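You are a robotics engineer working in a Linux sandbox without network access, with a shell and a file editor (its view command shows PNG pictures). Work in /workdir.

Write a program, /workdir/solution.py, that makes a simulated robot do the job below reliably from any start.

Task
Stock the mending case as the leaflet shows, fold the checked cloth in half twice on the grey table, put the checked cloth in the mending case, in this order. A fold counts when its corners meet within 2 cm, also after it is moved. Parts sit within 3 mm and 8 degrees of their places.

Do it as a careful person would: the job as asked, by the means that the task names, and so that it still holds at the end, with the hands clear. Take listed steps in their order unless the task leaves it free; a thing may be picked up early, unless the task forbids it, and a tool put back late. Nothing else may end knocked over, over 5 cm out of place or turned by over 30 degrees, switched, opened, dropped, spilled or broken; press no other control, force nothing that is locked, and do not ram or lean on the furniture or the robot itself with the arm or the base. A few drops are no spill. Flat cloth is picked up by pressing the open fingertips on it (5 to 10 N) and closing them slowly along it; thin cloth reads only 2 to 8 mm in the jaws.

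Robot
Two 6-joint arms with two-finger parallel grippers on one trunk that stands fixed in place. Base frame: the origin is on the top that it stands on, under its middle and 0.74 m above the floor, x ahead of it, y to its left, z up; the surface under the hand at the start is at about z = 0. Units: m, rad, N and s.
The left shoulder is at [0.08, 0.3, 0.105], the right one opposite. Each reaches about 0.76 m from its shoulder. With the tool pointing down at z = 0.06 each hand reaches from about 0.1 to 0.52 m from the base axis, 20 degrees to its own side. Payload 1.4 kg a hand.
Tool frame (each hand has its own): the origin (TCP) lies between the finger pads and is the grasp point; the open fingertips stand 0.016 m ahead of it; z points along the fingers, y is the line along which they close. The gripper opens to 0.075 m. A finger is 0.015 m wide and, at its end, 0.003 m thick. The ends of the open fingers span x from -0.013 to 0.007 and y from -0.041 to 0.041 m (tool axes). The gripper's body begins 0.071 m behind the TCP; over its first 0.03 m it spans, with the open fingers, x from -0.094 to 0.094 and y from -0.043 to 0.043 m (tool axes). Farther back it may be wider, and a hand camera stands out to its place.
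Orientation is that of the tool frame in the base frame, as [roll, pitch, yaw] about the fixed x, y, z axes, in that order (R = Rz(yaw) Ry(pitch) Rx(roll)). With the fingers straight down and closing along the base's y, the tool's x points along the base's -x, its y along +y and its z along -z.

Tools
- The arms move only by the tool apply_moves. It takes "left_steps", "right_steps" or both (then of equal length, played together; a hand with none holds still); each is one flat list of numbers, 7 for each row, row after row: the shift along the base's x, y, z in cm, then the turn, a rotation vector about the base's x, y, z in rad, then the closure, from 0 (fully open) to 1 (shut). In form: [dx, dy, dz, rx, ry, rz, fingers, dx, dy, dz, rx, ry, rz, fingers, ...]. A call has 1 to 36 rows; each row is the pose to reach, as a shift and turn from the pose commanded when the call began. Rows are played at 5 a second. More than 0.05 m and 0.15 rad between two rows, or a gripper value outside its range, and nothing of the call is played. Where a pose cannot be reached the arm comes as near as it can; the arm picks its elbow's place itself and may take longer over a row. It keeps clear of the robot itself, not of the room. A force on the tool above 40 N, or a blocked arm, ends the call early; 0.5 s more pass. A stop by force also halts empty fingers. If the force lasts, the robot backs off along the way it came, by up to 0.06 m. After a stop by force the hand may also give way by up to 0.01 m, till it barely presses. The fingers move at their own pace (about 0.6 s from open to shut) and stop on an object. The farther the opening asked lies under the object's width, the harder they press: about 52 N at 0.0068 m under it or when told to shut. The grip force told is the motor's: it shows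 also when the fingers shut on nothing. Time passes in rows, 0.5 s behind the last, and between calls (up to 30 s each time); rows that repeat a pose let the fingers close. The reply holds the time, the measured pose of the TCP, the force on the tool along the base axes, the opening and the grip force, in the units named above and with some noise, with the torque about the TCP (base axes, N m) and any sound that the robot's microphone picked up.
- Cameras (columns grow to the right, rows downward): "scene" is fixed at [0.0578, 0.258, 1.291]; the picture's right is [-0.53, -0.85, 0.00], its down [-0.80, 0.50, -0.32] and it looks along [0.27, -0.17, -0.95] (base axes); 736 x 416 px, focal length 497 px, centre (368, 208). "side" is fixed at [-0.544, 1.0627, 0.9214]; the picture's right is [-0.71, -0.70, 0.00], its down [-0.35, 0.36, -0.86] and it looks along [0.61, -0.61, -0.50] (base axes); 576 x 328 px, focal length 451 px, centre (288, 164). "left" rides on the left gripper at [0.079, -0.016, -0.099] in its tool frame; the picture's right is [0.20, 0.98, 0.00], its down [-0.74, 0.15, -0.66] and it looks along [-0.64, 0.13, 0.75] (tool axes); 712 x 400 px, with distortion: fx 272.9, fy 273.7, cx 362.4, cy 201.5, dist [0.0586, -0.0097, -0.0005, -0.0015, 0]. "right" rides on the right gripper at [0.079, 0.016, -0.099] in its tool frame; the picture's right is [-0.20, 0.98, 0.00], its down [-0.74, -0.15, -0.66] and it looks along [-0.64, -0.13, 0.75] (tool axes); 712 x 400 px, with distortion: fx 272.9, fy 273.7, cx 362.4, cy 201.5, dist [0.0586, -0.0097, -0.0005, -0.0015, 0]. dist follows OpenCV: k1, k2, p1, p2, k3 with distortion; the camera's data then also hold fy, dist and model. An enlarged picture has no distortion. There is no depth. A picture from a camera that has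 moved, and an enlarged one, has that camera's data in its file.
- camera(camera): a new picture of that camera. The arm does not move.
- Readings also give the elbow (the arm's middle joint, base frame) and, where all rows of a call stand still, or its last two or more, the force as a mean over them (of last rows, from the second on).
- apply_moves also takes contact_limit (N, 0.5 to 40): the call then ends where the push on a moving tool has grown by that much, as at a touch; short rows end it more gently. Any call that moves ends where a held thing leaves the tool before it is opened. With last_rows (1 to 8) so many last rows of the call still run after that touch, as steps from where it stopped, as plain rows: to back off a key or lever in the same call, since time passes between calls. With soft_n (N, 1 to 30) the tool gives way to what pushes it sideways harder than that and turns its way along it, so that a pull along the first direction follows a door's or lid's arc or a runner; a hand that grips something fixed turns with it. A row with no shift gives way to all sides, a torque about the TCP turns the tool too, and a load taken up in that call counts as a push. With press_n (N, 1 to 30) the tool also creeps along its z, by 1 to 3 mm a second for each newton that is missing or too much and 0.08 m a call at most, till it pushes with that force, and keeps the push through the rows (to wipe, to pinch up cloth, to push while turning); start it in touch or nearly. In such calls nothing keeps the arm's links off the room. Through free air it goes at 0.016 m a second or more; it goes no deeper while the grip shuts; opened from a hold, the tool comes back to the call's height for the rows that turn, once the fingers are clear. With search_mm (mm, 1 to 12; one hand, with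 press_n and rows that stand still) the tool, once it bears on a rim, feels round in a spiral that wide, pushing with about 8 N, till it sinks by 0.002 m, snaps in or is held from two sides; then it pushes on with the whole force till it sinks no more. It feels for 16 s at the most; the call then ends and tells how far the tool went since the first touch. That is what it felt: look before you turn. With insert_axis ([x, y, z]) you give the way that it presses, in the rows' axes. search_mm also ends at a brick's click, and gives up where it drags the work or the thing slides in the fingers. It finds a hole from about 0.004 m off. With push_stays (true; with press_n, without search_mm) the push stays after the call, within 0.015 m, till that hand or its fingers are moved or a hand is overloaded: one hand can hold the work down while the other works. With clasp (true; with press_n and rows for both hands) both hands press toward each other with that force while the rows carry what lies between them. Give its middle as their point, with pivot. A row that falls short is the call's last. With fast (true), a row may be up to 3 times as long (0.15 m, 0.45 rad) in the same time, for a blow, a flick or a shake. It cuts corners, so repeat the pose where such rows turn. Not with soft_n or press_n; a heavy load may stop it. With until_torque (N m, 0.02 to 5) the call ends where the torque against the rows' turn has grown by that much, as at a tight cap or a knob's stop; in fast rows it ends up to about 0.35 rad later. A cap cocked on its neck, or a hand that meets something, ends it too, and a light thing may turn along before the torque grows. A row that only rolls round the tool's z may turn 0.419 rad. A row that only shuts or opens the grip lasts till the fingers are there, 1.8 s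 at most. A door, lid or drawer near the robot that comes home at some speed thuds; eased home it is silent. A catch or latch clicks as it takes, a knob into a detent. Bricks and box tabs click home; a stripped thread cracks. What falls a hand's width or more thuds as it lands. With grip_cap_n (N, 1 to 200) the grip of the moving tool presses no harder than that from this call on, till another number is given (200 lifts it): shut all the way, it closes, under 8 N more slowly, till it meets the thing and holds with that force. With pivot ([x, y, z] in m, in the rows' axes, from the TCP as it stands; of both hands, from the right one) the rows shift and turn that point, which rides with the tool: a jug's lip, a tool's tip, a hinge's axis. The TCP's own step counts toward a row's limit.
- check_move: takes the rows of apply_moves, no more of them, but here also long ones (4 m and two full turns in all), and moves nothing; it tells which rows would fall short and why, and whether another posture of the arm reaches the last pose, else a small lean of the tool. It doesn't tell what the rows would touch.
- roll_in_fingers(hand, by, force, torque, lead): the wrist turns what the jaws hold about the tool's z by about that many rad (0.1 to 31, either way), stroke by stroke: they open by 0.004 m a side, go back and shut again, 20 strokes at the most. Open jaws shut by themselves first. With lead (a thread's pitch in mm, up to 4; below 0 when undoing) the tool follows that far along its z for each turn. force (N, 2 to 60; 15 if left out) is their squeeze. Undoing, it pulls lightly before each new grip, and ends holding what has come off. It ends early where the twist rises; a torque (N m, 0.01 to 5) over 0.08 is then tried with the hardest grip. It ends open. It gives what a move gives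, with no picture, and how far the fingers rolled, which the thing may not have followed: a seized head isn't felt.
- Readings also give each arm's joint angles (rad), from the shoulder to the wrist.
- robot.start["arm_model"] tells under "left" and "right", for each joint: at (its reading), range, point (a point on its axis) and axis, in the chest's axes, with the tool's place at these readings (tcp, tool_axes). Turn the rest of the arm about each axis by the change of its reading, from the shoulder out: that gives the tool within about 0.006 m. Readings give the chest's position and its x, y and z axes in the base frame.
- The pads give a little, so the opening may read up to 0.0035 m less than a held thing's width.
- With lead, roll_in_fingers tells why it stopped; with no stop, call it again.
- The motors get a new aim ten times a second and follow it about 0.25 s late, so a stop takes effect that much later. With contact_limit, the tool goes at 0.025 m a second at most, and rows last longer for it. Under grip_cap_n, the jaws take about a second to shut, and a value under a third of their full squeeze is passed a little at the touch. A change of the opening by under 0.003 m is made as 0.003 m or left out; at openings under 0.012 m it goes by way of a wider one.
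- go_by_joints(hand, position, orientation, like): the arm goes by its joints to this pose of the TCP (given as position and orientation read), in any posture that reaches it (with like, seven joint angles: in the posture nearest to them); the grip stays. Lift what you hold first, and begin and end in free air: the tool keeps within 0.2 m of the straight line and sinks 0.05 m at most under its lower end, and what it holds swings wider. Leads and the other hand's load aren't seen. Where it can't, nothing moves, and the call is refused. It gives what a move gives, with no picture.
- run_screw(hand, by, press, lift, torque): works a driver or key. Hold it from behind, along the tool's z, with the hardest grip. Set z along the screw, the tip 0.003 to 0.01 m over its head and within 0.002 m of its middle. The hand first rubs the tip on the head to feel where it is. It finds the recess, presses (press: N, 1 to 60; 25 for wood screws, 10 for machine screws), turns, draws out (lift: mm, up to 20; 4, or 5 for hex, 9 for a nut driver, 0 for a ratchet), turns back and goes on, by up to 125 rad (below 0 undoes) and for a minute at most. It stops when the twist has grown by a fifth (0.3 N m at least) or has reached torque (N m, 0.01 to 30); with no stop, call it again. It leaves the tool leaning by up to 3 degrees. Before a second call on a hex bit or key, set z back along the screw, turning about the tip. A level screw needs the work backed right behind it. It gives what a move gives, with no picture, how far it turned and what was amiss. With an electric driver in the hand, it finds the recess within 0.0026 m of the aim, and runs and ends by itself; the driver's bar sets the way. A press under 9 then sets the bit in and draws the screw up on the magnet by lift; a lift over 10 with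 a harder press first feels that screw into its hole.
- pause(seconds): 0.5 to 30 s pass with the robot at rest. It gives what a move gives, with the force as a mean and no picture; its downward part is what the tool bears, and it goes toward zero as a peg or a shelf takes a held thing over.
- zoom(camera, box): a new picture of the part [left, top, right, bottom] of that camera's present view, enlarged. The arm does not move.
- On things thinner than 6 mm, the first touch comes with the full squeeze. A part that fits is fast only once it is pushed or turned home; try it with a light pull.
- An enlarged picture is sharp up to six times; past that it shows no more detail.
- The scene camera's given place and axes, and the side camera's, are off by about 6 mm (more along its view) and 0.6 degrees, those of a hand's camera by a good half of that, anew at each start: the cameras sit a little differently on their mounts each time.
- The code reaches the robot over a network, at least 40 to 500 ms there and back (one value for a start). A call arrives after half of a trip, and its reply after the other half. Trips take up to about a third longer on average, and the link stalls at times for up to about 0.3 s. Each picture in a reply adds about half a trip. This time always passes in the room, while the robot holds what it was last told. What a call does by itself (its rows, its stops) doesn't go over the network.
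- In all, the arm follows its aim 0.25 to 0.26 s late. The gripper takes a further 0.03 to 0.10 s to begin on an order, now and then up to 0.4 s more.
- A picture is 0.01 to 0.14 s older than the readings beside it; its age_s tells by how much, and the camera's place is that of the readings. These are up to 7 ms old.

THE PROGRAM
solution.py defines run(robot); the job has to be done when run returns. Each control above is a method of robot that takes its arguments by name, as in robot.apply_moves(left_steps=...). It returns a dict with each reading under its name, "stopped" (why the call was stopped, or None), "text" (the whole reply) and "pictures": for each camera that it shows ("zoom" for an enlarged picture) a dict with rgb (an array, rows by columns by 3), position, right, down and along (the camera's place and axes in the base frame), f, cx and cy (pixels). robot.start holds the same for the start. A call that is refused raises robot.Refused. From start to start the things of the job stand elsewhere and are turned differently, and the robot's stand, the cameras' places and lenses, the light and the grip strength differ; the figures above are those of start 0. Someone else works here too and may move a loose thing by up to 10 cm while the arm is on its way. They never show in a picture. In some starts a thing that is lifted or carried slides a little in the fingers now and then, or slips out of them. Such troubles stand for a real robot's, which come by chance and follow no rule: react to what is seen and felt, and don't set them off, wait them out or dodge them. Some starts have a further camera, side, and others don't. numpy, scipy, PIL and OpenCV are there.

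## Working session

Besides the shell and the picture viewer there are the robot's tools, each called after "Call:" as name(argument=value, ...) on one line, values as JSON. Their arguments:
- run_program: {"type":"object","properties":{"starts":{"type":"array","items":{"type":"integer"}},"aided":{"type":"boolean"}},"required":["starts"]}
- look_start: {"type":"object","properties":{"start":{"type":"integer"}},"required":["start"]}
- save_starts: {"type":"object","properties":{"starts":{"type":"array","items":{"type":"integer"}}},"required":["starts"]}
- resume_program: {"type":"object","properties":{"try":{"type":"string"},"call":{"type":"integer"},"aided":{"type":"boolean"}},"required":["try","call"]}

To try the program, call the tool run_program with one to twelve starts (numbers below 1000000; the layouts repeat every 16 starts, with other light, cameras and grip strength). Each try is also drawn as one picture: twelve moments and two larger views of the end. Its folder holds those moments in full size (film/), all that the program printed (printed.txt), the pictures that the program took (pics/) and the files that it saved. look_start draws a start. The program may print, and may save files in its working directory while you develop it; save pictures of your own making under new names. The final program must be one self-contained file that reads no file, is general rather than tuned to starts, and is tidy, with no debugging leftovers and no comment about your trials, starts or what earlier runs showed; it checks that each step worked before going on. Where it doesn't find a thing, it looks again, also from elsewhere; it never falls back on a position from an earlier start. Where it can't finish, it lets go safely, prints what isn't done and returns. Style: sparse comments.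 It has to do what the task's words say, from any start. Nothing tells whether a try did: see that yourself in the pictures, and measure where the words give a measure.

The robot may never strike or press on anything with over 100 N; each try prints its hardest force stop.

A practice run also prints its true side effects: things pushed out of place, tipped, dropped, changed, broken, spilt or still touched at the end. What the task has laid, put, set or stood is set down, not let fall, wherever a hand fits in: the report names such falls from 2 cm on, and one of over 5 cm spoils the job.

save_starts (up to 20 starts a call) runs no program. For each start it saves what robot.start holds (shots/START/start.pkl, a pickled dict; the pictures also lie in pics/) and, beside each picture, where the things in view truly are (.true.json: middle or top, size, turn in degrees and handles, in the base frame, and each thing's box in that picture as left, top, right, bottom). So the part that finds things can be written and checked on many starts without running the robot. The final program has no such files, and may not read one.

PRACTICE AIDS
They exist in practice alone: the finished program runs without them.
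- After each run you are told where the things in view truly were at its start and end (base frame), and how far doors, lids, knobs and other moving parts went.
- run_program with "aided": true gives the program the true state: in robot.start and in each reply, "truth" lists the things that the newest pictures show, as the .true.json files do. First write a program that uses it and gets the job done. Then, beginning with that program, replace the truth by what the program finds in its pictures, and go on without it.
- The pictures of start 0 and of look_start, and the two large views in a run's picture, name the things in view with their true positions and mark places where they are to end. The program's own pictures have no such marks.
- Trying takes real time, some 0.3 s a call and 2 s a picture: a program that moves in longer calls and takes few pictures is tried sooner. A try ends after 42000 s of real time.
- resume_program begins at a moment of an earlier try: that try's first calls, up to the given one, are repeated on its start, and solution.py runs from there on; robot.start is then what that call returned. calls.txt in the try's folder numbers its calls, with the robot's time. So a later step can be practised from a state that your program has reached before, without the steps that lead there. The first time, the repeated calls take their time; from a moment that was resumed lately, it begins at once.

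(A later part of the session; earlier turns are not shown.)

View /workdir/v/a.png

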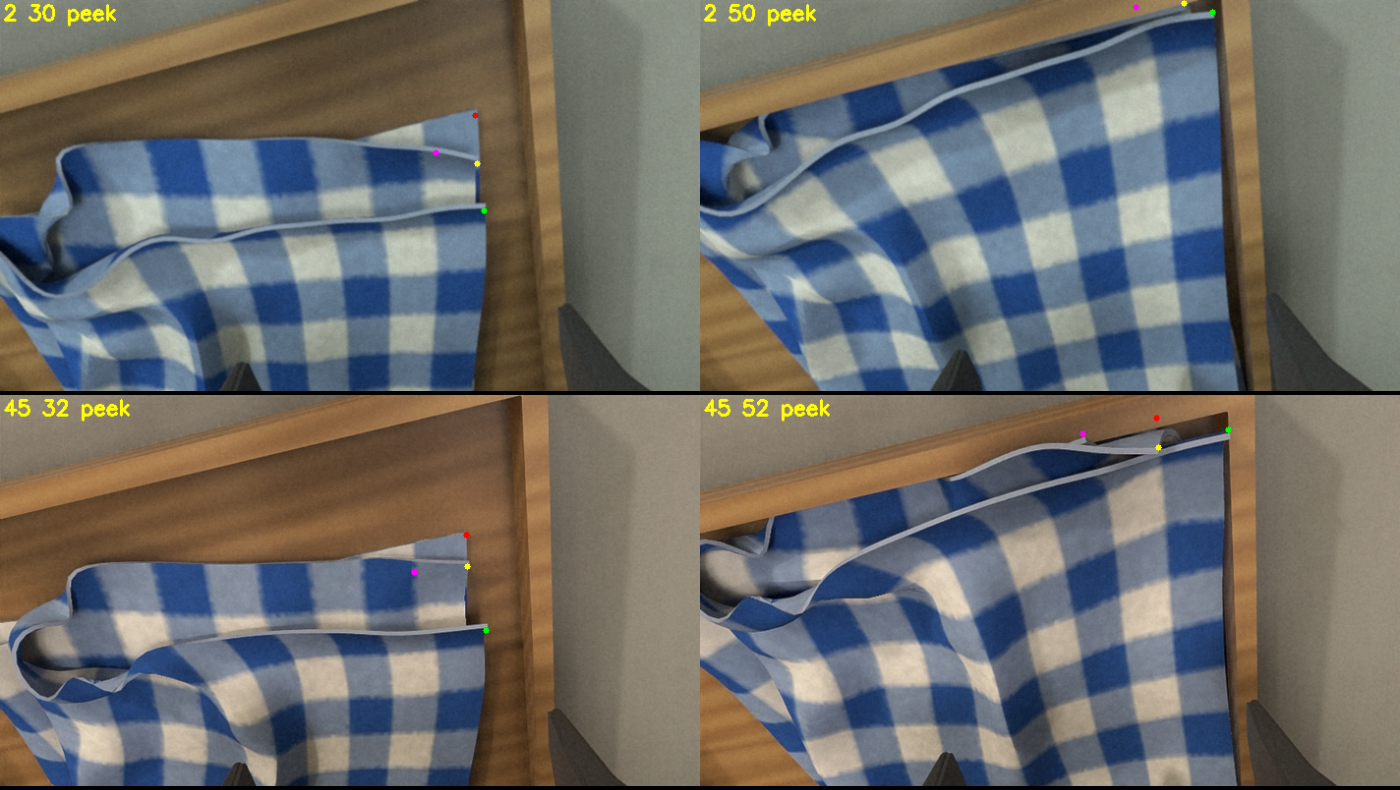

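```bash
cd /workdir; for r in runs/03[1-7]_*; do echo == $r; grep -h "cloth" $r/log.txt | tail -7 | cut -c1-170; done | head -120
```

```text
== runs/031_start29
2 77s  cloth before [[239,251,2],[223,-83,1],[220,-73,15],[259,248,17]] [17. 25.] 0.017 0.52
10 92s  cloth turn [[153,180,2],[309,-94,1],[302,-88,15],[170,189,18]] [17. 25.] 0.026 0.51
12 96s  cloth turn [[123,48,2],[414,-50,1],[405,-49,15],[129,65,18]] [17. 24.] 0.029 0.5
14 99s  cloth turn [[130,114,2],[394,-73,1],[381,-73,14],[142,129,17]] [18. 24.] 0.02 0.51
16 103s  cloth turn [[205,228,2],[258,-90,1],[249,-80,14],[225,230,17]] [19. 25.] 0.02 0.5
23 114s  cloth sheet [311.  89.] 0.13 [170. 332.] 0.94 [[205,232,2],[257,-89,1],[248,-78,14],[225,234,17]] [19. 25.] 0.021 0.51
== runs/032_start13
38 65s  cloth open | 03:30,5 z38,1 12:2,-10 z13,1 | max 47 0.04 0.51
44 74s  cloth smooth | 03:48,-4 z17,1 12:-2,-11 z8,1 | max 50 0.022 0.51
49 84s  cloth sheet [335.  48.] 1.49 [334. 168.] 0.93 | 03:48,-4 z17,1 12:-2,-11 z8,1 | max 50 0.022 0.51
66 120s  cloth down | @402,203 3,13,10 -11,5,33 -8,-26,31 16,9,1 | max 51 0.038 0.24
70 126s  cloth open | @406,223 -2,8,4 -4,9,21 -6,-20,43 12,4,1 | max 51 0.055 0.25
75 135s  cloth smooth | @408,198 0,30,4 -7,-4,43 -3,-52,17 10,26,1 | max 83 0.043 0.25
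78 140s  cloth sheet [346. 136.] 0.01 [170. 157.] 0.90 | @408,198 0,30,4 -7,-4,43 -3,-52,17 10,26,1 | max 83 0.043 0.25
== runs/032_start29
45 80s  cloth sheet [309.  79.] 0.05 [171. 335.] 0.92 | 03:-5,4 z15,1 12:-2,-10 z5,1 | max 15 0.016 0.51
62 116s  cloth down | @358,209 22,23,8 -20,-22,39 -16,-27,48 12,25,1 | max 75 0.048 0.26
66 122s  cloth open | @366,238 10,12,6 -7,-10,39 -3,-16,35 0,14,1 | max 45 0.041 0.26
71 132s  cloth smooth | @365,240 11,10,6 -9,14,12 -1,-34,34 0,10,1 | max 55 0.041 0.26
74 136s  cloth sheet [306. 171.] 0.16 [169. 177.] 0.88 | @365,240 11,10,6 -9,14,12 -1,-34,34 0,10,1 | max 55 0.041 0.26
86 170s  cloth laid | @437,-200 10,3,11 -6,5,8 -2,-14,12 -3,5,6 | max 20 0.055 0.24
91 178s  cloth sheet [ 367. -272.] 0.05 [167. 170.] 0.89 | @437,-200 10,3,11 -6,5,8 -2,-14,13 -3,5,6 | max 20 0.046 0.26
== runs/032_start45
10 14s  cloth sheet [326.  59.] 1.51 [340. 347.] 0.92 | 168,244,2 159,-89,1 491,-105,1 500,229,1 | max 0 0.002 1.0
== runs/032_start61
37 65s  cloth open | 03:-4,17 z1,1 12:-7,-10 z25,1 | max 26 0.028 0.48
43 75s  cloth smooth | 03:-25,18 z1,1 12:-12,-10 z21,1 | max 30 0.023 0.47
48 84s  cloth sheet [347.  83.] 1.53 [337. 168.] 0.88 | 03:-25,18 z1,1 12:-12,-10 z21,1 | max 30 0.023 0.47
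64 115s  cloth down | @419,219 40,3,1 -18,9,5 -19,-30,23 -3,19,1 | max 71 0.059 0.25
68 121s  cloth open | @419,236 39,-2,1 -20,2,3 -14,-12,42 -6,12,1 | max 67 0.042 0.27
73 130s  cloth smooth | @422,230 40,-6,1 -16,2,3 -18,-8,35 -6,10,1 | max 68 0.035 0.26
76 135s  cloth sheet [352. 164.] 1.48 [166. 189.] 0.87 | @422,230 40,-6,1 -16,2,3 -18,-8,35 -6,10,1 | max 68 0.035 0.26
== runs/032_start77
40 66s  cloth open | 03:29,2 z26,1 12:39,-18 z23,1 | max 48 0.033 0.51
46 75s  cloth smooth | 03:-11,2 z12,1 12:0,-6 z14,1 | max 15 0.017 0.51
52 86s  cloth sheet [312.  82.] 0.04 [168. 335.] 0.94 | 03:-11,2 z12,1 12:0,-6 z14,1 | max 15 0.017 0.51
68 118s  cloth down | @374,229 16,9,7 -2,4,21 -16,-20,33 1,8,1 | max 50 0.033 0.26
72 124s  cloth open | @372,246 15,10,7 -1,3,28 -15,-23,37 0,9,1 | max 53 0.037 0.26
77 133s  cloth smooth | @373,287 13,9,4 -1,0,9 -9,-16,27 -3,7,1 | max 40 0.031 0.27
80 138s  cloth sheet [318. 207.] 0.15 [175. 168.] 0.91 | @373,287 13,9,4 -1,0,9 -9,-16,27 -3,7,1 | max 40 0.031 0.27
== runs/032_start93
38 66s  cloth open | 03:8,-4 z2,11 12:-3,5 z1,10 | max 12 0.017 0.51
44 75s  cloth smooth | 03:7,-3 z2,6 12:-2,4 z1,9 | max 9 0.016 0.52
49 84s  cloth sheet [330.  74.] 0.01 [169. 344.] 0.93 | 03:7,-3 z2,6 12:-2,4 z1,9 | max 9 0.016 0.52
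66 119s  cloth down | @259,208 -13,15,2 16,-42,57 4,15,28 -6,12,6 | max 84 0.057 0.25
70 125s  cloth open | @249,226 -6,3,2 0,-7,24 4,4,13 1,0,6 | max 24 0.034 0.25
75 134s  cloth smooth | @249,224 -6,3,2 0,-9,15 5,5,3 1,0,3 | max 19 0.033 0.26
78 138s  cloth sheet [328. 160.] 0.02 [171. 172.] 0.93 | @249,224 -6,3,2 0,-9,15 5,5,3 1,0,3 | max 19 0.033 0.26
== runs/033_start93
== runs/034_start109
148 240s  cloth open | @384,230 -38,8,4 -4,-18,11 14,0,28 26,10,1 | max 64 0.031 0.26
153 249s  cloth smooth | @390,229 -28,9,16 -2,-16,6 11,0,21 19,7,1 | max 49 0.026 0.26
160 262s  cloth stroke | @433,248 -26,12,12 -4,-14,4 14,-3,21 15,5,1 | max 43 0.024 0.26
163 266s  cloth sheet [370. 184.] 1.45 [171. 174.] 0.91 | @433,248 -26,12,12 -4,-14,4 14,-3,21 15,5,1 | max 43 0.024 0.26
175 288s  cloth sheet [389. -24.] 0.00 [172. 169.] 0.92 | @444,50 -28,8,12 -2,-14,3 15,-1,22 14,7,1 | max 45 0.025 0.26
189 314s  cloth laid | @441,-206 -13,6,37 3,-8,8 2,-6,26 9,8,6 | max 38 0.046 0.23
194 323s  cloth sheet [ 379. -286.] 0.06 [166. 170.] 0.92 | @441,-205 -13,6,37 3,-8,8 2,-5,25 9,7,6 | max 38 0.037 0.25
== runs/034_start125
152 235s  cloth open | @254,222 -14,23,2 38,-59,9 -22,12,1 -2,24,10 | max 97 0.028 0.27
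157 243s  cloth smooth | @250,214 -15,27,2 29,-63,5 -13,10,3 0,27,13 | max 100 0.029 0.27
164 256s  cloth stroke | @197,233 -18,25,2 36,-60,5 -15,8,3 -3,27,13 | max 100 0.025 0.27
167 260s  cloth sheet [267. 192.] 0.09 [180. 172.] 0.91 | @197,233 -18,25,2 36,-60,5 -15,8,3 -3,27,13 | max 100 0.025 0.27
177 282s  cloth sheet [387.  -7.] 1.56 [174. 180.] 0.91 | @320,40 -16,27,2 30,-65,5 -14,10,3 0,27,13 | max 102 0.024 0.27
191 312s  cloth laid | @300,-210 3,20,7 -7,-20,16 -12,-12,6 17,12,15 | max 42 0.046 0.25
196 321s  cloth sheet [ 386. -272.] 0.01 [180. 186.] 0.87 | @300,-210 4,20,7 -8,-20,16 -12,-12,6 16,12,15 | max 42 0.035 0.27
== runs/034_start13
72 136s  cloth open | @380,241 12,9,13 -12,-14,4 -6,-1,21 6,7,1 | max 34 0.036 0.26
77 145s  cloth smooth | @381,236 10,18,11 -3,2,5 -11,-36,37 3,16,1 | max 63 0.037 0.27
84 159s  cloth stroke | @366,231 10,21,9 -6,3,4 -4,-41,25 2,18,1 | max 65 0.033 0.27
87 164s  cloth sheet [309. 149.] 0.15 [171. 167.] 0.93 | @366,231 10,21,9 -6,3,4 -4,-41,25 2,18,1 | max 65 0.033 0.27
97 184s  cloth sheet [395. -31.] 0.02 [171. 168.] 0.93 | @460,44 12,19,9 -6,3,4 -9,-40,25 4,17,1 | max 64 0.033 0.26
111 212s  cloth laid | @452,-203 6,11,11 8,-10,10 -11,-10,17 -3,10,6 | max 27 0.041 0.24
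116 221s  cloth sheet [ 389. -293.] 0.05 [167. 172.] 0.93 | @452,-202 6,10,12 8,-10,10 -11,-10,17 -3,9,6 | max 26 0.033 0.26
== runs/034_start141
91 141s  cloth sheet [323.  52.] 1.52 [339. 345.] 0.92 | 168,244,2 159,-89,1 491,-105,1 500,229,1 | max 0 0.002 1.0
115 188s  cloth down | 03:40,-7 z13,1 12:35,-9 z14,1 | max 42 0.026 0.53
120 195s  cloth open | 03:49,-4 z26,1 12:35,-35 z26,1 | max 55 0.027 0.51
126 204s  cloth smooth | 03:-1,-6 z15,1 12:3,-18 z17,1 | max 24 0.017 0.53
131 215s  cloth sheet [323.  64.] 0.00 [166. 337.] 0.95 | 03:-1,-6 z15,1 12:3,-18 z17,1 | max 24 0.017 0.53
142 240s  CRASH             ~~~~~~~^^^^^^^^^^^^^^^^^^^^^^^^^   File "solution.py", line 1770, in pinch     raise Trouble('the fingers did not catch the cloth') <run_path>
== runs/034_start157
148 252s  cloth open | @236,242 0,1,2 -3,-4,16 -8,-2,1 12,4,8 | max 22 0.035 0.27
153 261s  cloth smooth | @238,234 0,4,2 -2,-6,10 -8,-2,1 10,6,7 | max 20 0.023 0.27
160 274s  cloth stroke | @202,245 0,4,2 -2,-9,10 -8,-2,1 10,8,7 | max 21 0.022 0.28
163 278s  cloth sheet [274. 181.] 0.13 [179. 174.] 0.93 | @202,245 0,4,2 -2,-9,10 -8,-2,1 10,8,7 | max 21 0.022 0.28
175 302s  cloth sheet [371. -22.] 0.01 [178. 172.] 0.95 | @309,55 -1,4,2 -2,-8,10 -9,-2,1 11,6,6 | max 22 0.022 0.28
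189 331s  cloth laid | @317,-207 -3,5,7 -2,-9,15 -6,-2,6 10,7,13 | max 20 0.056 0.24
194 340s  cloth sheet [ 376. -292.] 1.51 [171. 176.] 0.93 | @316,-207 -2,5,7 -2,-9,15 -6,-2,6 10,7,13 | max 20 0.032 0.27
== runs/034_start173
150 299s  cloth open | @377,246 14,4,10 -5,0,10 -11,-8,34 1,5,1 | max 37 0.035 0.26
155 310s  cloth smooth | @378,223 14,22,9 3,19,11 -17,-65,9 1,24,1 | max 92 0.032 0.26
162 325s  cloth stroke | @372,220 12,22,5 10,18,9 -20,-62,16 -4,22,1 | max 90 0.032 0.26
165 331s  cloth sheet [308. 158.] 0.04 [170. 165.] 0.93 | @372,220 12,22,5 10,18,9 -20,-62,16 -4,22,1 | max 90 0.032 0.26
177 358s  cloth sheet [391. -22.] 0.01 [170. 164.] 0.94 | @459,42 12,18,5 10,16,9 -17,-54,25 -4,20,1 | max 80 0.032 0.25
191 391s  cloth laid | @460,-192 8,6,7 3,3,12 -5,-15,15 -7,6,6 | max 25 0.043 0.25
196 401s  cloth sheet [ 385. -274.] 1.56 [173. 167.] 0.93 | @460,-192 8,6,7 3,4,13 -5,-14,15 -7,6,6 | max 25 0.03 0.27
== runs/034_start189
153 257s  cloth open | 223,242,2 187,71,2 295,212,11 238,243,13 | max 78 0.033 0.33
158 266s  cloth smooth | 223,233,2 186,59,2 289,211,5 238,234,13 | max 69 0.031 0.33
165 280s  cloth stroke | 173,243,2 180,121,8 240,233,6 187,248,13 | max 67 0.033 0.29
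168 284s  cloth sheet [271. 140.] 0.07 [175. 215.] 0.82 | 173,243,2 180,121,8 240,233,6 187,248,13 | max 67 0.033 0.29
180 309s  cloth sheet [389. -29.] 0.00 [176. 215.] 0.83 | 298,81,2 297,-42,8 364,65,6 313,84,13 | max 68 0.031 0.3
194 340s  cloth laid | 281,-185,23 281,-296,28 344,-194,10 292,-182,26 | max 114 0.038 0.29
199 349s  cloth sheet [ 373. -302.] 0.01 [168. 209.] 0.87 | 281,-185,23 281,-296,28 344,-194,10 292,-182,26 | max 114 0.036 0.3
== runs/034_start29
66 120s  cloth open | @231,240 -1,7,2 0,-17,39 -11,5,24 11,6,10 | max 44 0.039 0.25
71 129s  cloth smooth | @242,220 -11,24,1 22,-73,5 -10,26,2 0,23,10 | max 104 0.035 0.26
78 142s  cloth stroke | @229,224 -13,26,1 29,-78,5 -12,26,2 -3,26,9 | max 111 0.035 0.27
82 149s  cloth sheet [298. 183.] 0.01 [173. 170.] 0.93 | @229,224 -13,26,1 29,-78,5 -12,26,2 -3,26,9 | max 111 0.035 0.27
94 173s  cloth sheet [393. -16.] 0.01 [174. 170.] 0.92 | @326,26 -14,25,1 30,-76,5 -13,26,2 -4,25,9 | max 110 0.034 0.27
108 203s  cloth laid | @296,-208 -3,3,7 5,-8,24 -9,2,6 6,3,12 | max 24 0.047 0.25
113 212s  cloth sheet [ 375. -270.] 0.06 [175. 167.] 0.91 | @296,-208 -3,4,8 5,-8,23 -9,2,6 6,2,12 | max 23 0.038 0.26
== runs/034_start45
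10 14s  cloth sheet [326.  59.] 1.51 [340. 347.] 0.92 | 168,244,2 159,-89,1 491,-105,1 500,229,1 | max 0 0.002 1.0
34 58s  cloth down | 03:35,1 z15,1 12:40,-14 z15,1 | max 44 0.027 0.51
39 65s  cloth open | 03:49,2 z25,1 12:47,-5 z4,1 | max 54 0.025 0.5
45 74s  cloth smooth | 03:-19,5 z1,1 12:-4,-10 z16,1 | max 19 0.017 0.51
51 85s  cloth sheet [306.  70.] 0.03 [172. 342.] 0.91 | 03:-19,5 z1,1 12:-4,-10 z16,1 | max 19 0.017 0.51
63 106s  CRASH             ~~~~~~~^^^^^^^^^^^^^^^^^^^^^^^^^   File "solution.py", line 1770, in pinch     raise Trouble('the fingers did not catch the cloth') <run_path>.
```

```bash
cd /workdir && cat > x/c13.py <<'EOF'

def run(robot):
  try:
    f,rig=resume(robot); L,R=arms=rig.arms; T.update(now=1,room=1)
    rig.call('camera',camera='scene'); c=true_corners(rig); dev_cloth(f.sheet)
    along=unit(flat(c[0]-c[1])); out=np.cross(along,Z); mid=flat(c[0]+c[1])/2+.015*along
    width=min(f.sheet.size)-.005
    G=dict(frame=pose(mid,np.c_[out,along,Z]))
    inner={L:-.035,R:-width+.03}; side={L:1,R:-1}; splay={L:.3,R:.6}
    def tool(a,y,h,gap=0.,tilt=0.):
        turn=rot(side[a]*tilt*Y); m=turn@hand_down(-side[a]*PI/2,splay[a])
        return G['frame']@at_tip([inner[a],y,h+.006*abs(m[2,0])]+side[a]*gap/2*turn@X,m)
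    def go(*stops,step=.012,opening=None): rig.carry({a:[tool(a,*s) for s in stops] for a in arms},step,opening)
    def shot(tag): dev_now(rig,tag); rig.call('camera',camera='side') if 'side' in robot.start.get('pictures',{}) else 0; rig.look(place(G['frame'])+grid([-.25,.08],[-.25,.2],[0,.2]))
    op=.044
    for a in arms: a.set_opening(op); a.travel(tool(a,.08*side[a],.05,op))
    go((0,.04,op,.05))
    for a in arms: a.settle(tool(a,0,.02,op,.05))
    rig.play({a:([a.pressing(tool(a,0,h,op,.05),9*k) for h,k in ((.012,0),(.006,0),(.002,0),(.002,.3),(.002,.6),(.002,1),(.002,1))],None) for a in arms})
    dev_now(rig,'pressed')
    squeeze(rig,{a:lambda gap,a=a:a.pressing(tool(a,0,.002,gap,.05),9) for a in arms},op)
    dev('GAP',L.gap*1000,R.gap*1000); shot('shut')
    go((0,.002),(0,.02),step=.006)
    G['frame']=pose([f.tray[0,3]+.083,f.beside[1]+.2,0])
    go((0,.1),(.04,.2),(.05,.2)); shot('hang'); [a.look() for a in arms]
    go((.03,.175),(-.01,.15),(-.08,.09)); shot('trail')
    go((-.15,.04),(-.165,.03)); shot('down'); dev_cloth('down'); [a.look() for a in arms]
    rig.play({a:([tool(a,-.165,.03,g) for g in (.005,.01,.02,.03,.03)],[.005,.01,.02,.03,.03]) for a in arms})
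    go((-.165,.07,.03)); shot('open'); [a.look() for a in arms]
    rig.carry({a:[tool(a,-.165+.07*side[a],.1,.03)] for a in arms})
    f.sheet=Sheet(G['frame']@pose([-.083,-.09,0]),[.17,.17]); f.survey(); save_state(f,rig,'fold2')
  except Exception as e: dev('CRASH',repr(e),[(x.name,x.lineno) for x in traceback.extract_tb(e.__traceback__)])
EOF
python3 rb.py "063_*" fold1 x/c13.py; ls shots/{2,9,29,45}/pics | head -40 | tr '\n' ' '
```

```text
2146 lines
063_start0:fold1:84 063_start2:fold1:77 063_start29:fold1:78 063_start45:fold1:82 063_start9:fold1:76
shots/2/pics: 000_left.json 000_left.png 000_left.true.json 000_right.json 000_right.png 000_right.true.json 000_scene.json 000_scene.png 000_scene.true.json 000_side.json 000_side.png 000_side.true.json  shots/29/pics: 000_left.json 000_left.png 000_left.true.json 000_right.json 000_right.png 000_right.true.json 000_scene.json 000_scene.png 000_scene.true.json 000_side.json 000_side.png 000_side.true.json  shots/45/pics: 000_left.json 000_left.png 000_left.true.json 000_right.json 000_right.png 000_right.true.json 000_scene.json 000_scene.png 000_scene.true.json 000_side.json 000_side.png 
```

```bash
cd /workdir && sed -i "s/ if 'side' in robot.start.get('pictures',{}) else 0//; s/rig.call('camera',camera='side')/rig.call('zoom',camera='side',box=[170,90,400,220])/" x/c13.py && python3 rb.py "063_*" fold1 x/c13.py; grep -n "def runviews" -A14 devlib.py
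```

```text
2146 lines
063_start0:fold1:84 063_start2:fold1:77 063_start29:fold1:78 063_start45:fold1:82 063_start9:fold1:76
38:def runviews(run):
39-    """views of a run: list of dicts with .view loaded lazily"""
40-    d=glob.glob(f'/workdir/runs/{run}')[0]; out=[]
41-    with open(d+'/views.pkl','rb') as f:
42-        while True:
43-            try: out.append(pickle.load(f))
44-            except EOFError: break
45-    fs=sorted(glob.glob(d+'/pics/*_zoom.png'),key=lambda f:int(f.split('/')[-1].split('_')[0]))
46-    if len(fs)!=len(out): print('pictures',len(fs),'views',len(out))
47-    for m,f in zip(out[::-1],fs[::-1]): m['file']=f
48-    return out
49-def load(m): return View(cv2.imread(m['file'])[...,::-1],m['focal'],m['centre'],m['frame'],m['cast'],m['screens'])
50-def state(f):
51-    import io
52-    class U(pickle.Unpickler):
```

Call:
resume_program(try="063_start29", call=78, aided=true)

```text
start 29: the program ran to its end; ended at 168 s after 20 calls; force stops 0; side effects: pressing cloth is still touched; picture: runs/066_start29/film.png
truly, at the start (base frame, m): cotton spool middle [0.056, -0.473, 0.017], turned -27.0 degrees; cotton spool middle [0.288, -0.62, 0.017], turned 107.0 degrees; cotton spool middle [0.468, -0.498, 0.017], turned 150.0 degrees; cotton spool middle [0.14, -0.47, 0.017], turned 128.0 degrees; cotton spool middle [0.198, -0.545, 0.017], turned -156.0 degrees; pin pot middle [0.396, -0.567, 0.013], turned 113.0 degrees; thimble middle [0.585, -0.343, 0.011], turned 150.0 degrees; needle tube middle [0.487, -0.581, 0.031], turned -117.0 degrees; tape measure middle [0.256, -0.475, 0.008], turned 70.0 degrees; checked cloth middle [0.334, 0.066, 0.001], its own corners [[0.168, 0.244, 0.002], [0.159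, -0.089, 0.001], [0.491, -0.105, 0.001], [0.5, 0.229, 0.001]], 100% lying open; grey table top [0.298, -0.07, 0.0], turned -90.0 degrees; mending case top [0.391, -0.292, 0.005], turned -90.0 degrees; mending kit leaflet middle [0.613, 0.055, 0.143], turned -87.0 degrees
truly, at the end (base frame, m): cotton spool middle [0.056, -0.473, 0.017], turned -27.0 degrees; cotton spool middle [0.288, -0.62, 0.017], turned 107.0 degrees; cotton spool middle [0.468, -0.498, 0.017], turned 150.0 degrees; cotton spool middle [0.14, -0.47, 0.017], turned 128.0 degrees; cotton spool middle [0.198, -0.545, 0.017], turned -156.0 degrees; pin pot middle [0.396, -0.567, 0.013], turned 113.0 degrees; thimble middle [0.585, -0.343, 0.011], turned 150.0 degrees; needle tube middle [0.487, -0.581, 0.031], turned -117.0 degrees; tape measure middle [0.256, -0.475, 0.008], turned 70.0 degrees; checked cloth middle [0.385, 0.123, 0.085], its own corners [[0.471, 0.183, 0.01], [0.44, 0.064, 0.001], [0.444, 0.067, 0.002], [0.47, 0.181, 0.042]], 17% lying open; grey table top [0.298, -0.07, 0.0], turned -90.0 degrees; mending case top [0.391, -0.292, 0.005], turned -90.0 degrees; mending kit leaflet middle [0.613, 0.055, 0.143], turned -87.0 degrees; mending case middle [0.348, -0.292, 0.017], turned -90.0 degrees
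```

```bash
cd /workdir && ./ln 1 | cut -c1-200; ls runs/066*/pics
```

```text
== 066_start29
sheet [361. 123.] 0.02 [172. 340.] 0.93 | 03:-9,-8 z1,3 12:-13,1 z1,3 | max 13 0.015 0.51
now pressed 437,295,1 444,-39,1 431,-38,3 428,286,3 | 424,144,-2 281,137,4
GAP 3.9 2.3
now shut 427,289,1 437,-32,1 430,-30,3 421,282,3 | 412,144,-2 296,137,4
move l 19 [441.6 147.6 154.9] F [7.1, -2.0, 2.4] gap 0.0035 13.9 right hand out of reach, approached as far as the arm can: row 12 (row 12: the arm would meet the other arm; short by 0.005 m a
move r 19 [334.6 129.1 158.4] F [-5.5, -6.2, -4.3] gap 0.0023 10.2 right hand out of reach, approached as far as the arm can: row 12 (row 12: the arm would meet the other arm; short by 0.005 m
CRASH Stopped('the left arm fell short') [('run', 2139), ('go', 2127), ('carry', 1192), ('play', 1180)]
098_zoom.json
098_zoom.png
100_scene.json
100_scene.png
115_scene.json
115_scene.png
117_scene.json
117_scene.png
118_zoom.json
118_zoom.png
119_zoom.json
119_zoom.png
```

```bash
cd /workdir && sed -i "s/splay={L:.3,R:.6}/splay={L:.62,R:.7}/" x/c13.py && python3 rb.py "063_*" fold1 x/c13.py; cat > pm.py <<'EOF'
"""pm.py RUNGLOB cols width [indices]: montage of zoom pictures"""
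from devlib import *
fs=[f for d in sorted(glob.glob(f'/workdir/runs/{sys.argv[1]}')) for i,f in enumerate(sorted(glob.glob(d+'/pics/*_zoom.png'))) if not sys.argv[4:] or eval(sys.argv[4])]
mont([cv2.imread(f) for f in fs],'v/a.png',int(sys.argv[2]),int(sys.argv[3])); print(len(fs))
EOF
```

```text
2146 lines
063_start0:fold1:84 063_start2:fold1:77 063_start29:fold1:78 063_start45:fold1:82 063_start9:fold1:76
```

Call:
resume_program(try="063_start29", call=78, aided=true)

```text
start 29: the program ran to its end; ended at 195 s after 48 calls; force stops 0; side effects: none; picture: runs/067_start29/film.png
truly, at the start (base frame, m): cotton spool middle [0.056, -0.473, 0.017], turned -27.0 degrees; cotton spool middle [0.288, -0.62, 0.017], turned 107.0 degrees; cotton spool middle [0.468, -0.498, 0.017], turned 150.0 degrees; cotton spool middle [0.14, -0.47, 0.017], turned 128.0 degrees; cotton spool middle [0.198, -0.545, 0.017], turned -156.0 degrees; pin pot middle [0.396, -0.567, 0.013], turned 113.0 degrees; thimble middle [0.585, -0.343, 0.011], turned 150.0 degrees; needle tube middle [0.487, -0.581, 0.031], turned -117.0 degrees; tape measure middle [0.256, -0.475, 0.008], turned 70.0 degrees; checked cloth middle [0.334, 0.066, 0.001], its own corners [[0.168, 0.244, 0.002], [0.159, -0.089, 0.001], [0.491, -0.105, 0.001], [0.5, 0.229, 0.001]], 100% lying open; grey table top [0.298, -0.07, 0.0], turned -90.0 degrees; mending case top [0.391, -0.292, 0.005], turned -90.0 degrees; mending kit leaflet middle [0.613, 0.055, 0.143], turned -87.0 degrees
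truly, at the end (base frame, m): cotton spool middle [0.056, -0.473, 0.017], turned -27.0 degrees; cotton spool middle [0.288, -0.62, 0.017], turned 107.0 degrees; cotton spool middle [0.468, -0.498, 0.017], turned 150.0 degrees; cotton spool middle [0.14, -0.47, 0.017], turned 128.0 degrees; cotton spool middle [0.198, -0.545, 0.017], turned -156.0 degrees; pin pot middle [0.396, -0.567, 0.013], turned 113.0 degrees; thimble middle [0.585, -0.343, 0.011], turned 150.0 degrees; needle tube middle [0.487, -0.581, 0.031], turned -117.0 degrees; tape measure middle [0.256, -0.475, 0.008], turned 70.0 degrees; checked cloth middle [0.356, 0.002, 0.008], its own corners [[0.263, 0.135, 0.002], [0.316, 0.104, 0.001], [0.45, 0.044, 0.001], [0.478, 0.076, 0.001]], 36% lying open; grey table top [0.298, -0.07, 0.0], turned -90.0 degrees; mending case top [0.391, -0.292, 0.005], turned -90.0 degrees; mending case middle [0.348, -0.292, 0.017], turned -90.0 degrees; mending kit leaflet middle [0.613, 0.055, 0.143], turned -87.0 degrees
```

```bash
cd /workdir && ./ln 1 | cut -c1-200; python3 pm.py "067*" 4 480 "i<16"
```

```text
== 067_start29
sheet [361. 123.] 0.02 [172. 340.] 0.93 | 03:-9,-8 z1,3 12:-13,1 z1,3 | max 13 0.015 0.51
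now pressed 437,295,1 444,-39,1 431,-38,3 428,287,3 | 424,148,0 281,137,4
GAP 2.6 2.6
now shut 429,290,1 436,-33,1 427,-31,3 423,281,3 | 416,147,-0 298,137,4
now hang 334,207,1 339,138,3 422,149,52 468,212,91 | 440,173,200 338,174,208
now trail 309,205,1 344,152,1 447,73,13 476,64,1 | 441,46,101 338,44,88
now down 266,145,3 318,114,1 451,53,1 481,83,1 | 437,-38,36 339,-40,31
down | 01:53,-31 z3,1 23:30,30 z1,1 | max 61 0.05 0.34
now open 266,145,2 318,114,1 452,53,1 480,85,1 | 454,-42,78 323,-42,66
sheet [354. 12.] 1.30 [204. 256.] 0.69 | 01:53,-31 z2,1 23:28,32 z1,1 | max 61 0.04 0.36
STATE fold2
16
```

View /workdir/v/a.png

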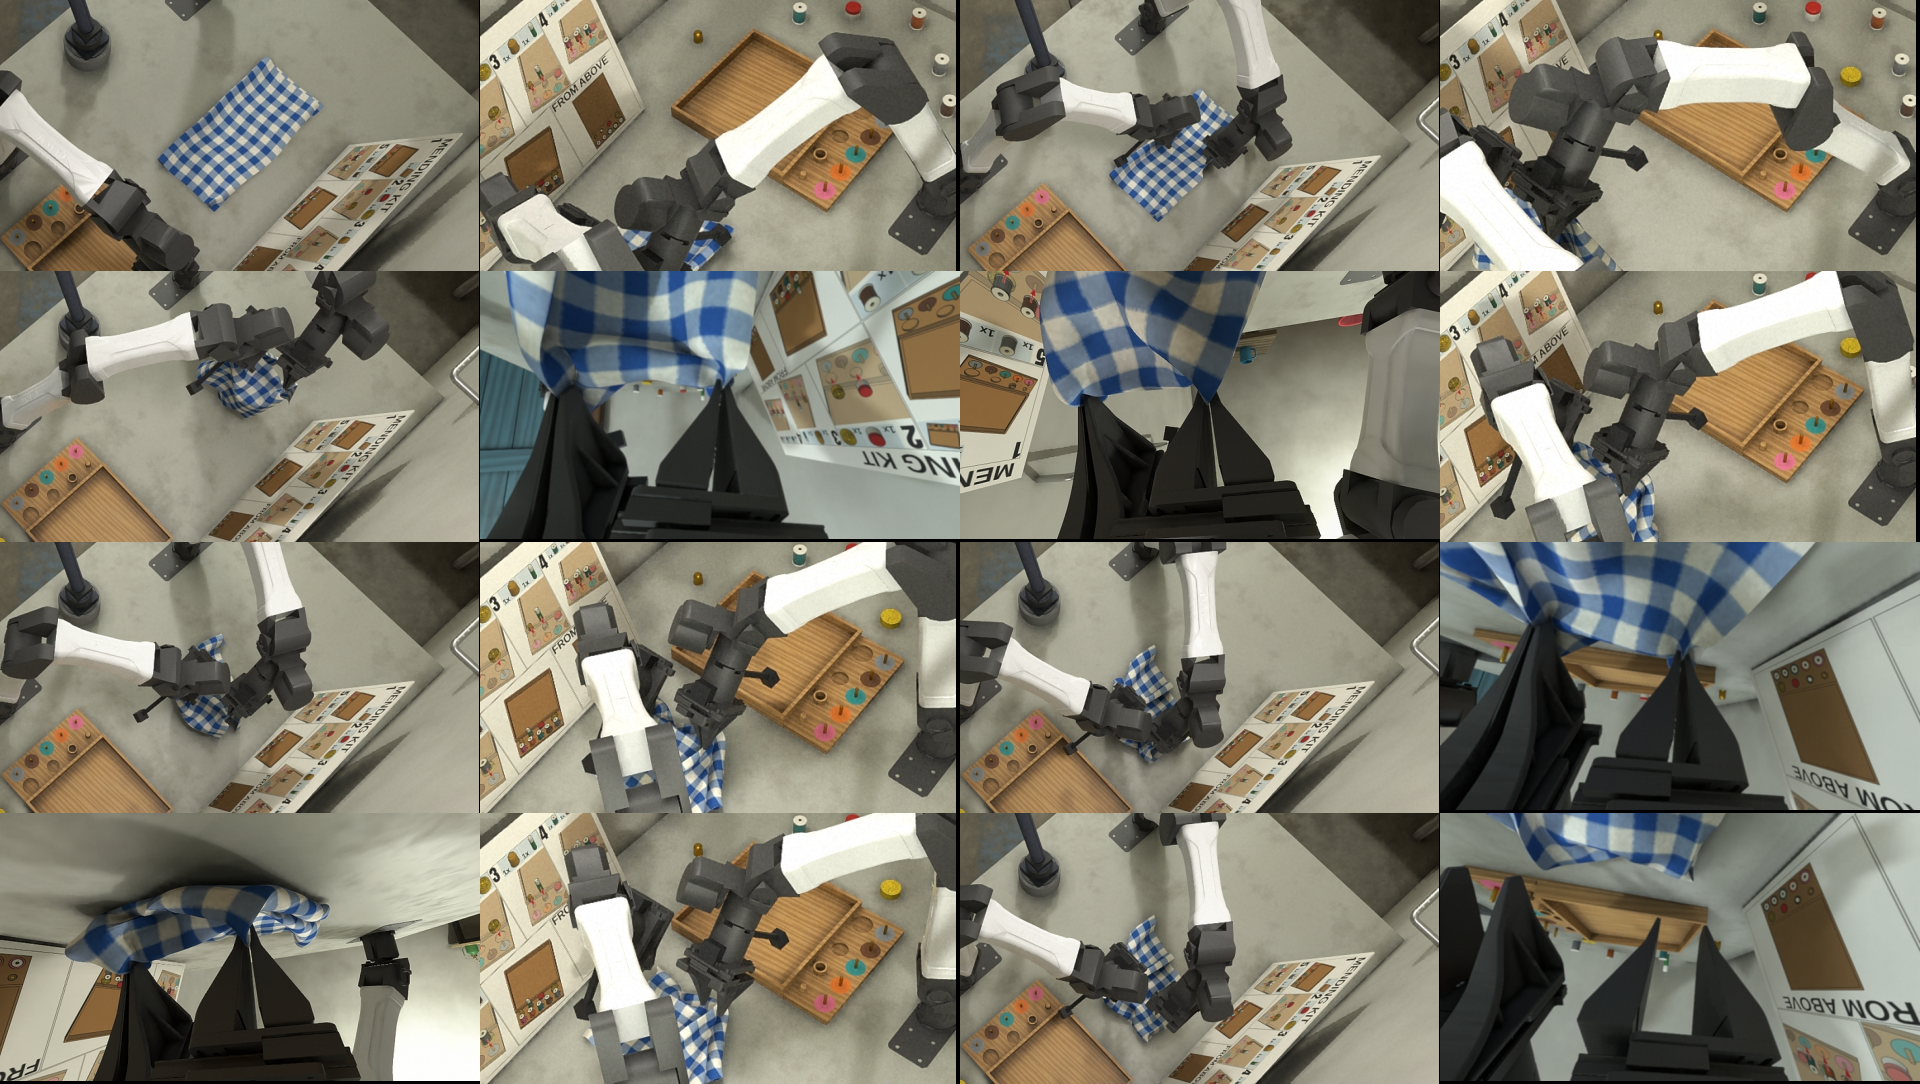

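```bash
cd /workdir; ./cg2 063 ready2 "guess|found" | cut -c1-150; cat ov.py | head -30; python3 wv.py "063_start[294]*" 4 480 "who=='see_corners' and cam=='left' and n>95"
```

```text
== 0
== 2
guess [0.28 0.1189] [0.28 -0.0432]
found [0.2228 0.1033] [0.2703 -0.0475]
== 9
guess [0.28 0.1383] [0.28 -0.0279]
found [0.2333 0.1271] [0.2745 -0.0427]
== 29
guess [0.28 0.1655] [0.28 0.0036]
== 45
guess [0.28 0.1569] [0.28 -0.0062]
found [0.2243 0.1355] [0.2603 -0.0117]
"""ov.py RUNGLOB cols expr [half]: top-down rectified scene views round the cloth"""
from devlib import *
ims=[]; half=float(sys.argv[4]) if sys.argv[4:] else .14
for d in sorted(glob.glob(f'/workdir/runs/{sys.argv[1]}'),key=lambda d:int(d.split('start')[1])):
    cnt={}; tcase=truecase(int(d.split('start')[1]))
    for m in runviews(d.split('/')[-1]):
        names=[w for w in m['who'] if not w.startswith('<')]; who=names[-1]; cam=m['camera']; k=cnt[who]=cnt.get(who,-1)+1; n=m['n']
        if eval(sys.argv[3]):
            c=[c for c in m['truth'] if 'own_corners' in c]; v=load(m)
            if not c: continue
            F=m['case']@inverse(tcase); mid=apply(F,c[0]['centre']); a=np.linspace(half,-half,300)
            uv=v.project(flat(mid)+grid(a,a,[.003])).reshape(300,300,2).astype(np.float32); im=cv2.remap(bgr(v),uv-.5,None,cv2.INTER_LINEAR)
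            for p,col in zip(apply(F,c[0]['own_corners']),((0,0,255),(0,255,0),(0,255,255),(255,0,255))): dots(im,((half-(p-mid)[1::-1])/2/half*299),col,2)
            cv2.putText(im,f"{d.split('start')[1]} {n} {who}",(3,14),0,.45,(0,255,255),1); ims.append(im)
mont(ims,'v/a.png',int(sys.argv[2]),300); print(len(ims))
8
```

View /workdir/v/a.png

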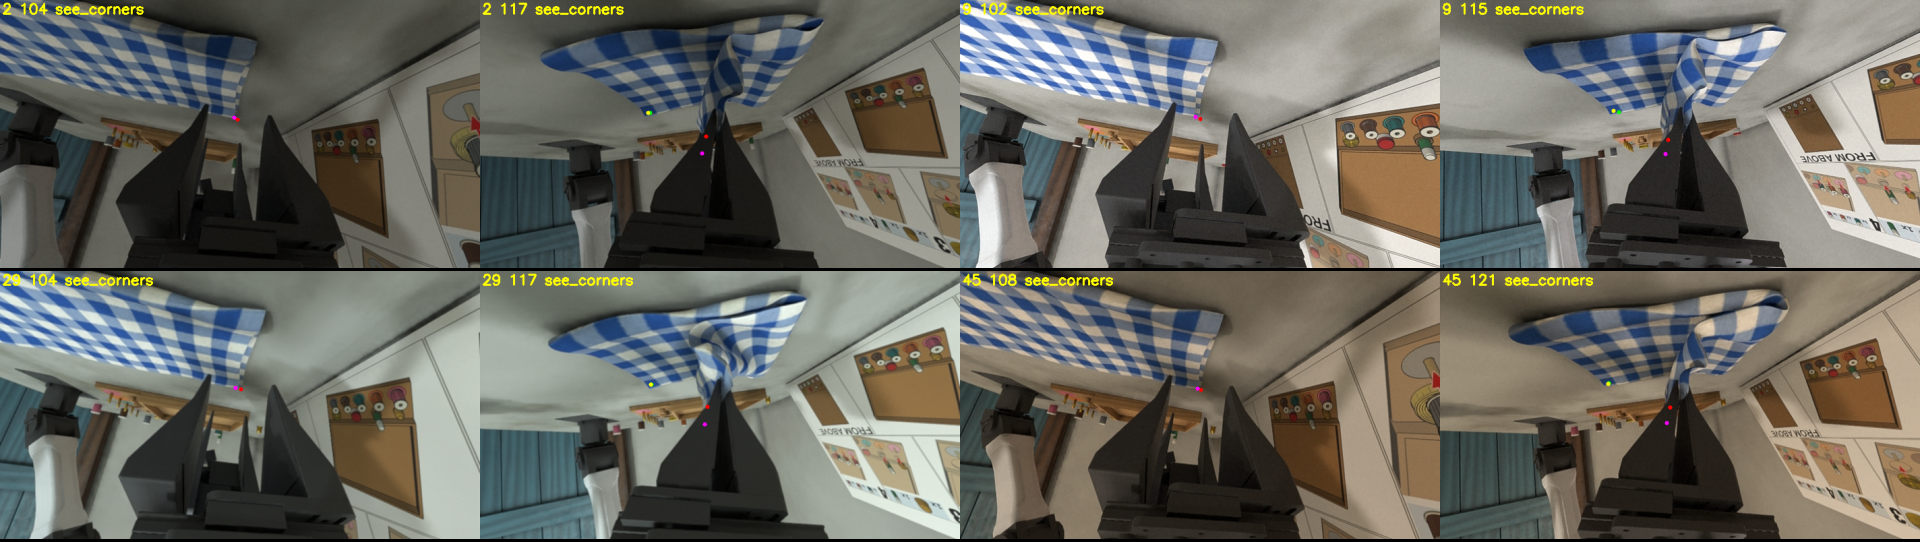

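```bash
cd /workdir && python3 - <<'EOF'
from ed import *
f='7_cloth.py'
between(f,"        self.aim_at_other_end(-1)","        self.go((-.025, .04, .3)",'''        before = dict(self.corners)
        self.see_corners([self.rig.right], -1, .05)
        dev_held(self.arms); dev('aim', (self.corners[self.rig.right] - before[self.rig.right]) * 1000)  #D
        turn = rot(-(self.corners[self.rig.right] - before[self.rig.right])[1] / CLOTH * Z)
        self.onward = turn @ self.onward
        self.corners = {arm: self.corners[self.rig.right] + turn @ (before[arm] - before[self.rig.right])
                        + land * self.onward + T['side'] * Y for arm, land in zip(self.arms, T['land'])}
''')
between(f,"        self.rig.play({arm: ([shifted(arm.goal, .003 * Z)] * 3, .02)","        self.stroke(-.014, 1, .055)",'''        gaps = np.array([.008, .016, .026, .036, .036])
        self.rig.play({arm: ([self.tool(arm, 0, .01, .35, gap) for gap in gaps], gaps) for arm in self.arms})
        dev_now(self.rig, 'wide'); [arm.look() for arm in self.arms]  #D
        self.go((0, .032, .1, .036), step=.006)
        dev_now(self.rig, 'open'); [arm.look() for arm in self.arms]  #D
''')
sub(f,"land=(-.008, -.014), side=-.005","land=(-.012, -.012), side=.002")
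EOF
cat > x/c13.py <<'EOF'

def run(robot):
  try:
    f,rig=resume(robot); T.update(now=1)
    f.sheet=SecondFold(rig,f.sheet).make(f.beside); f.survey(); save_state(f,rig,'fold2')
  except Exception as e: dev('CRASH',repr(e),[(x.name,x.lineno) for x in traceback.extract_tb(e.__traceback__)])
EOF
python3 rb.py "063_start[294]*" ready2 x/c13.py
```

```text
2126 lines
063_start2:ready2:93 063_start29:ready2:93 063_start45:ready2:97 063_start9:ready2:91
```

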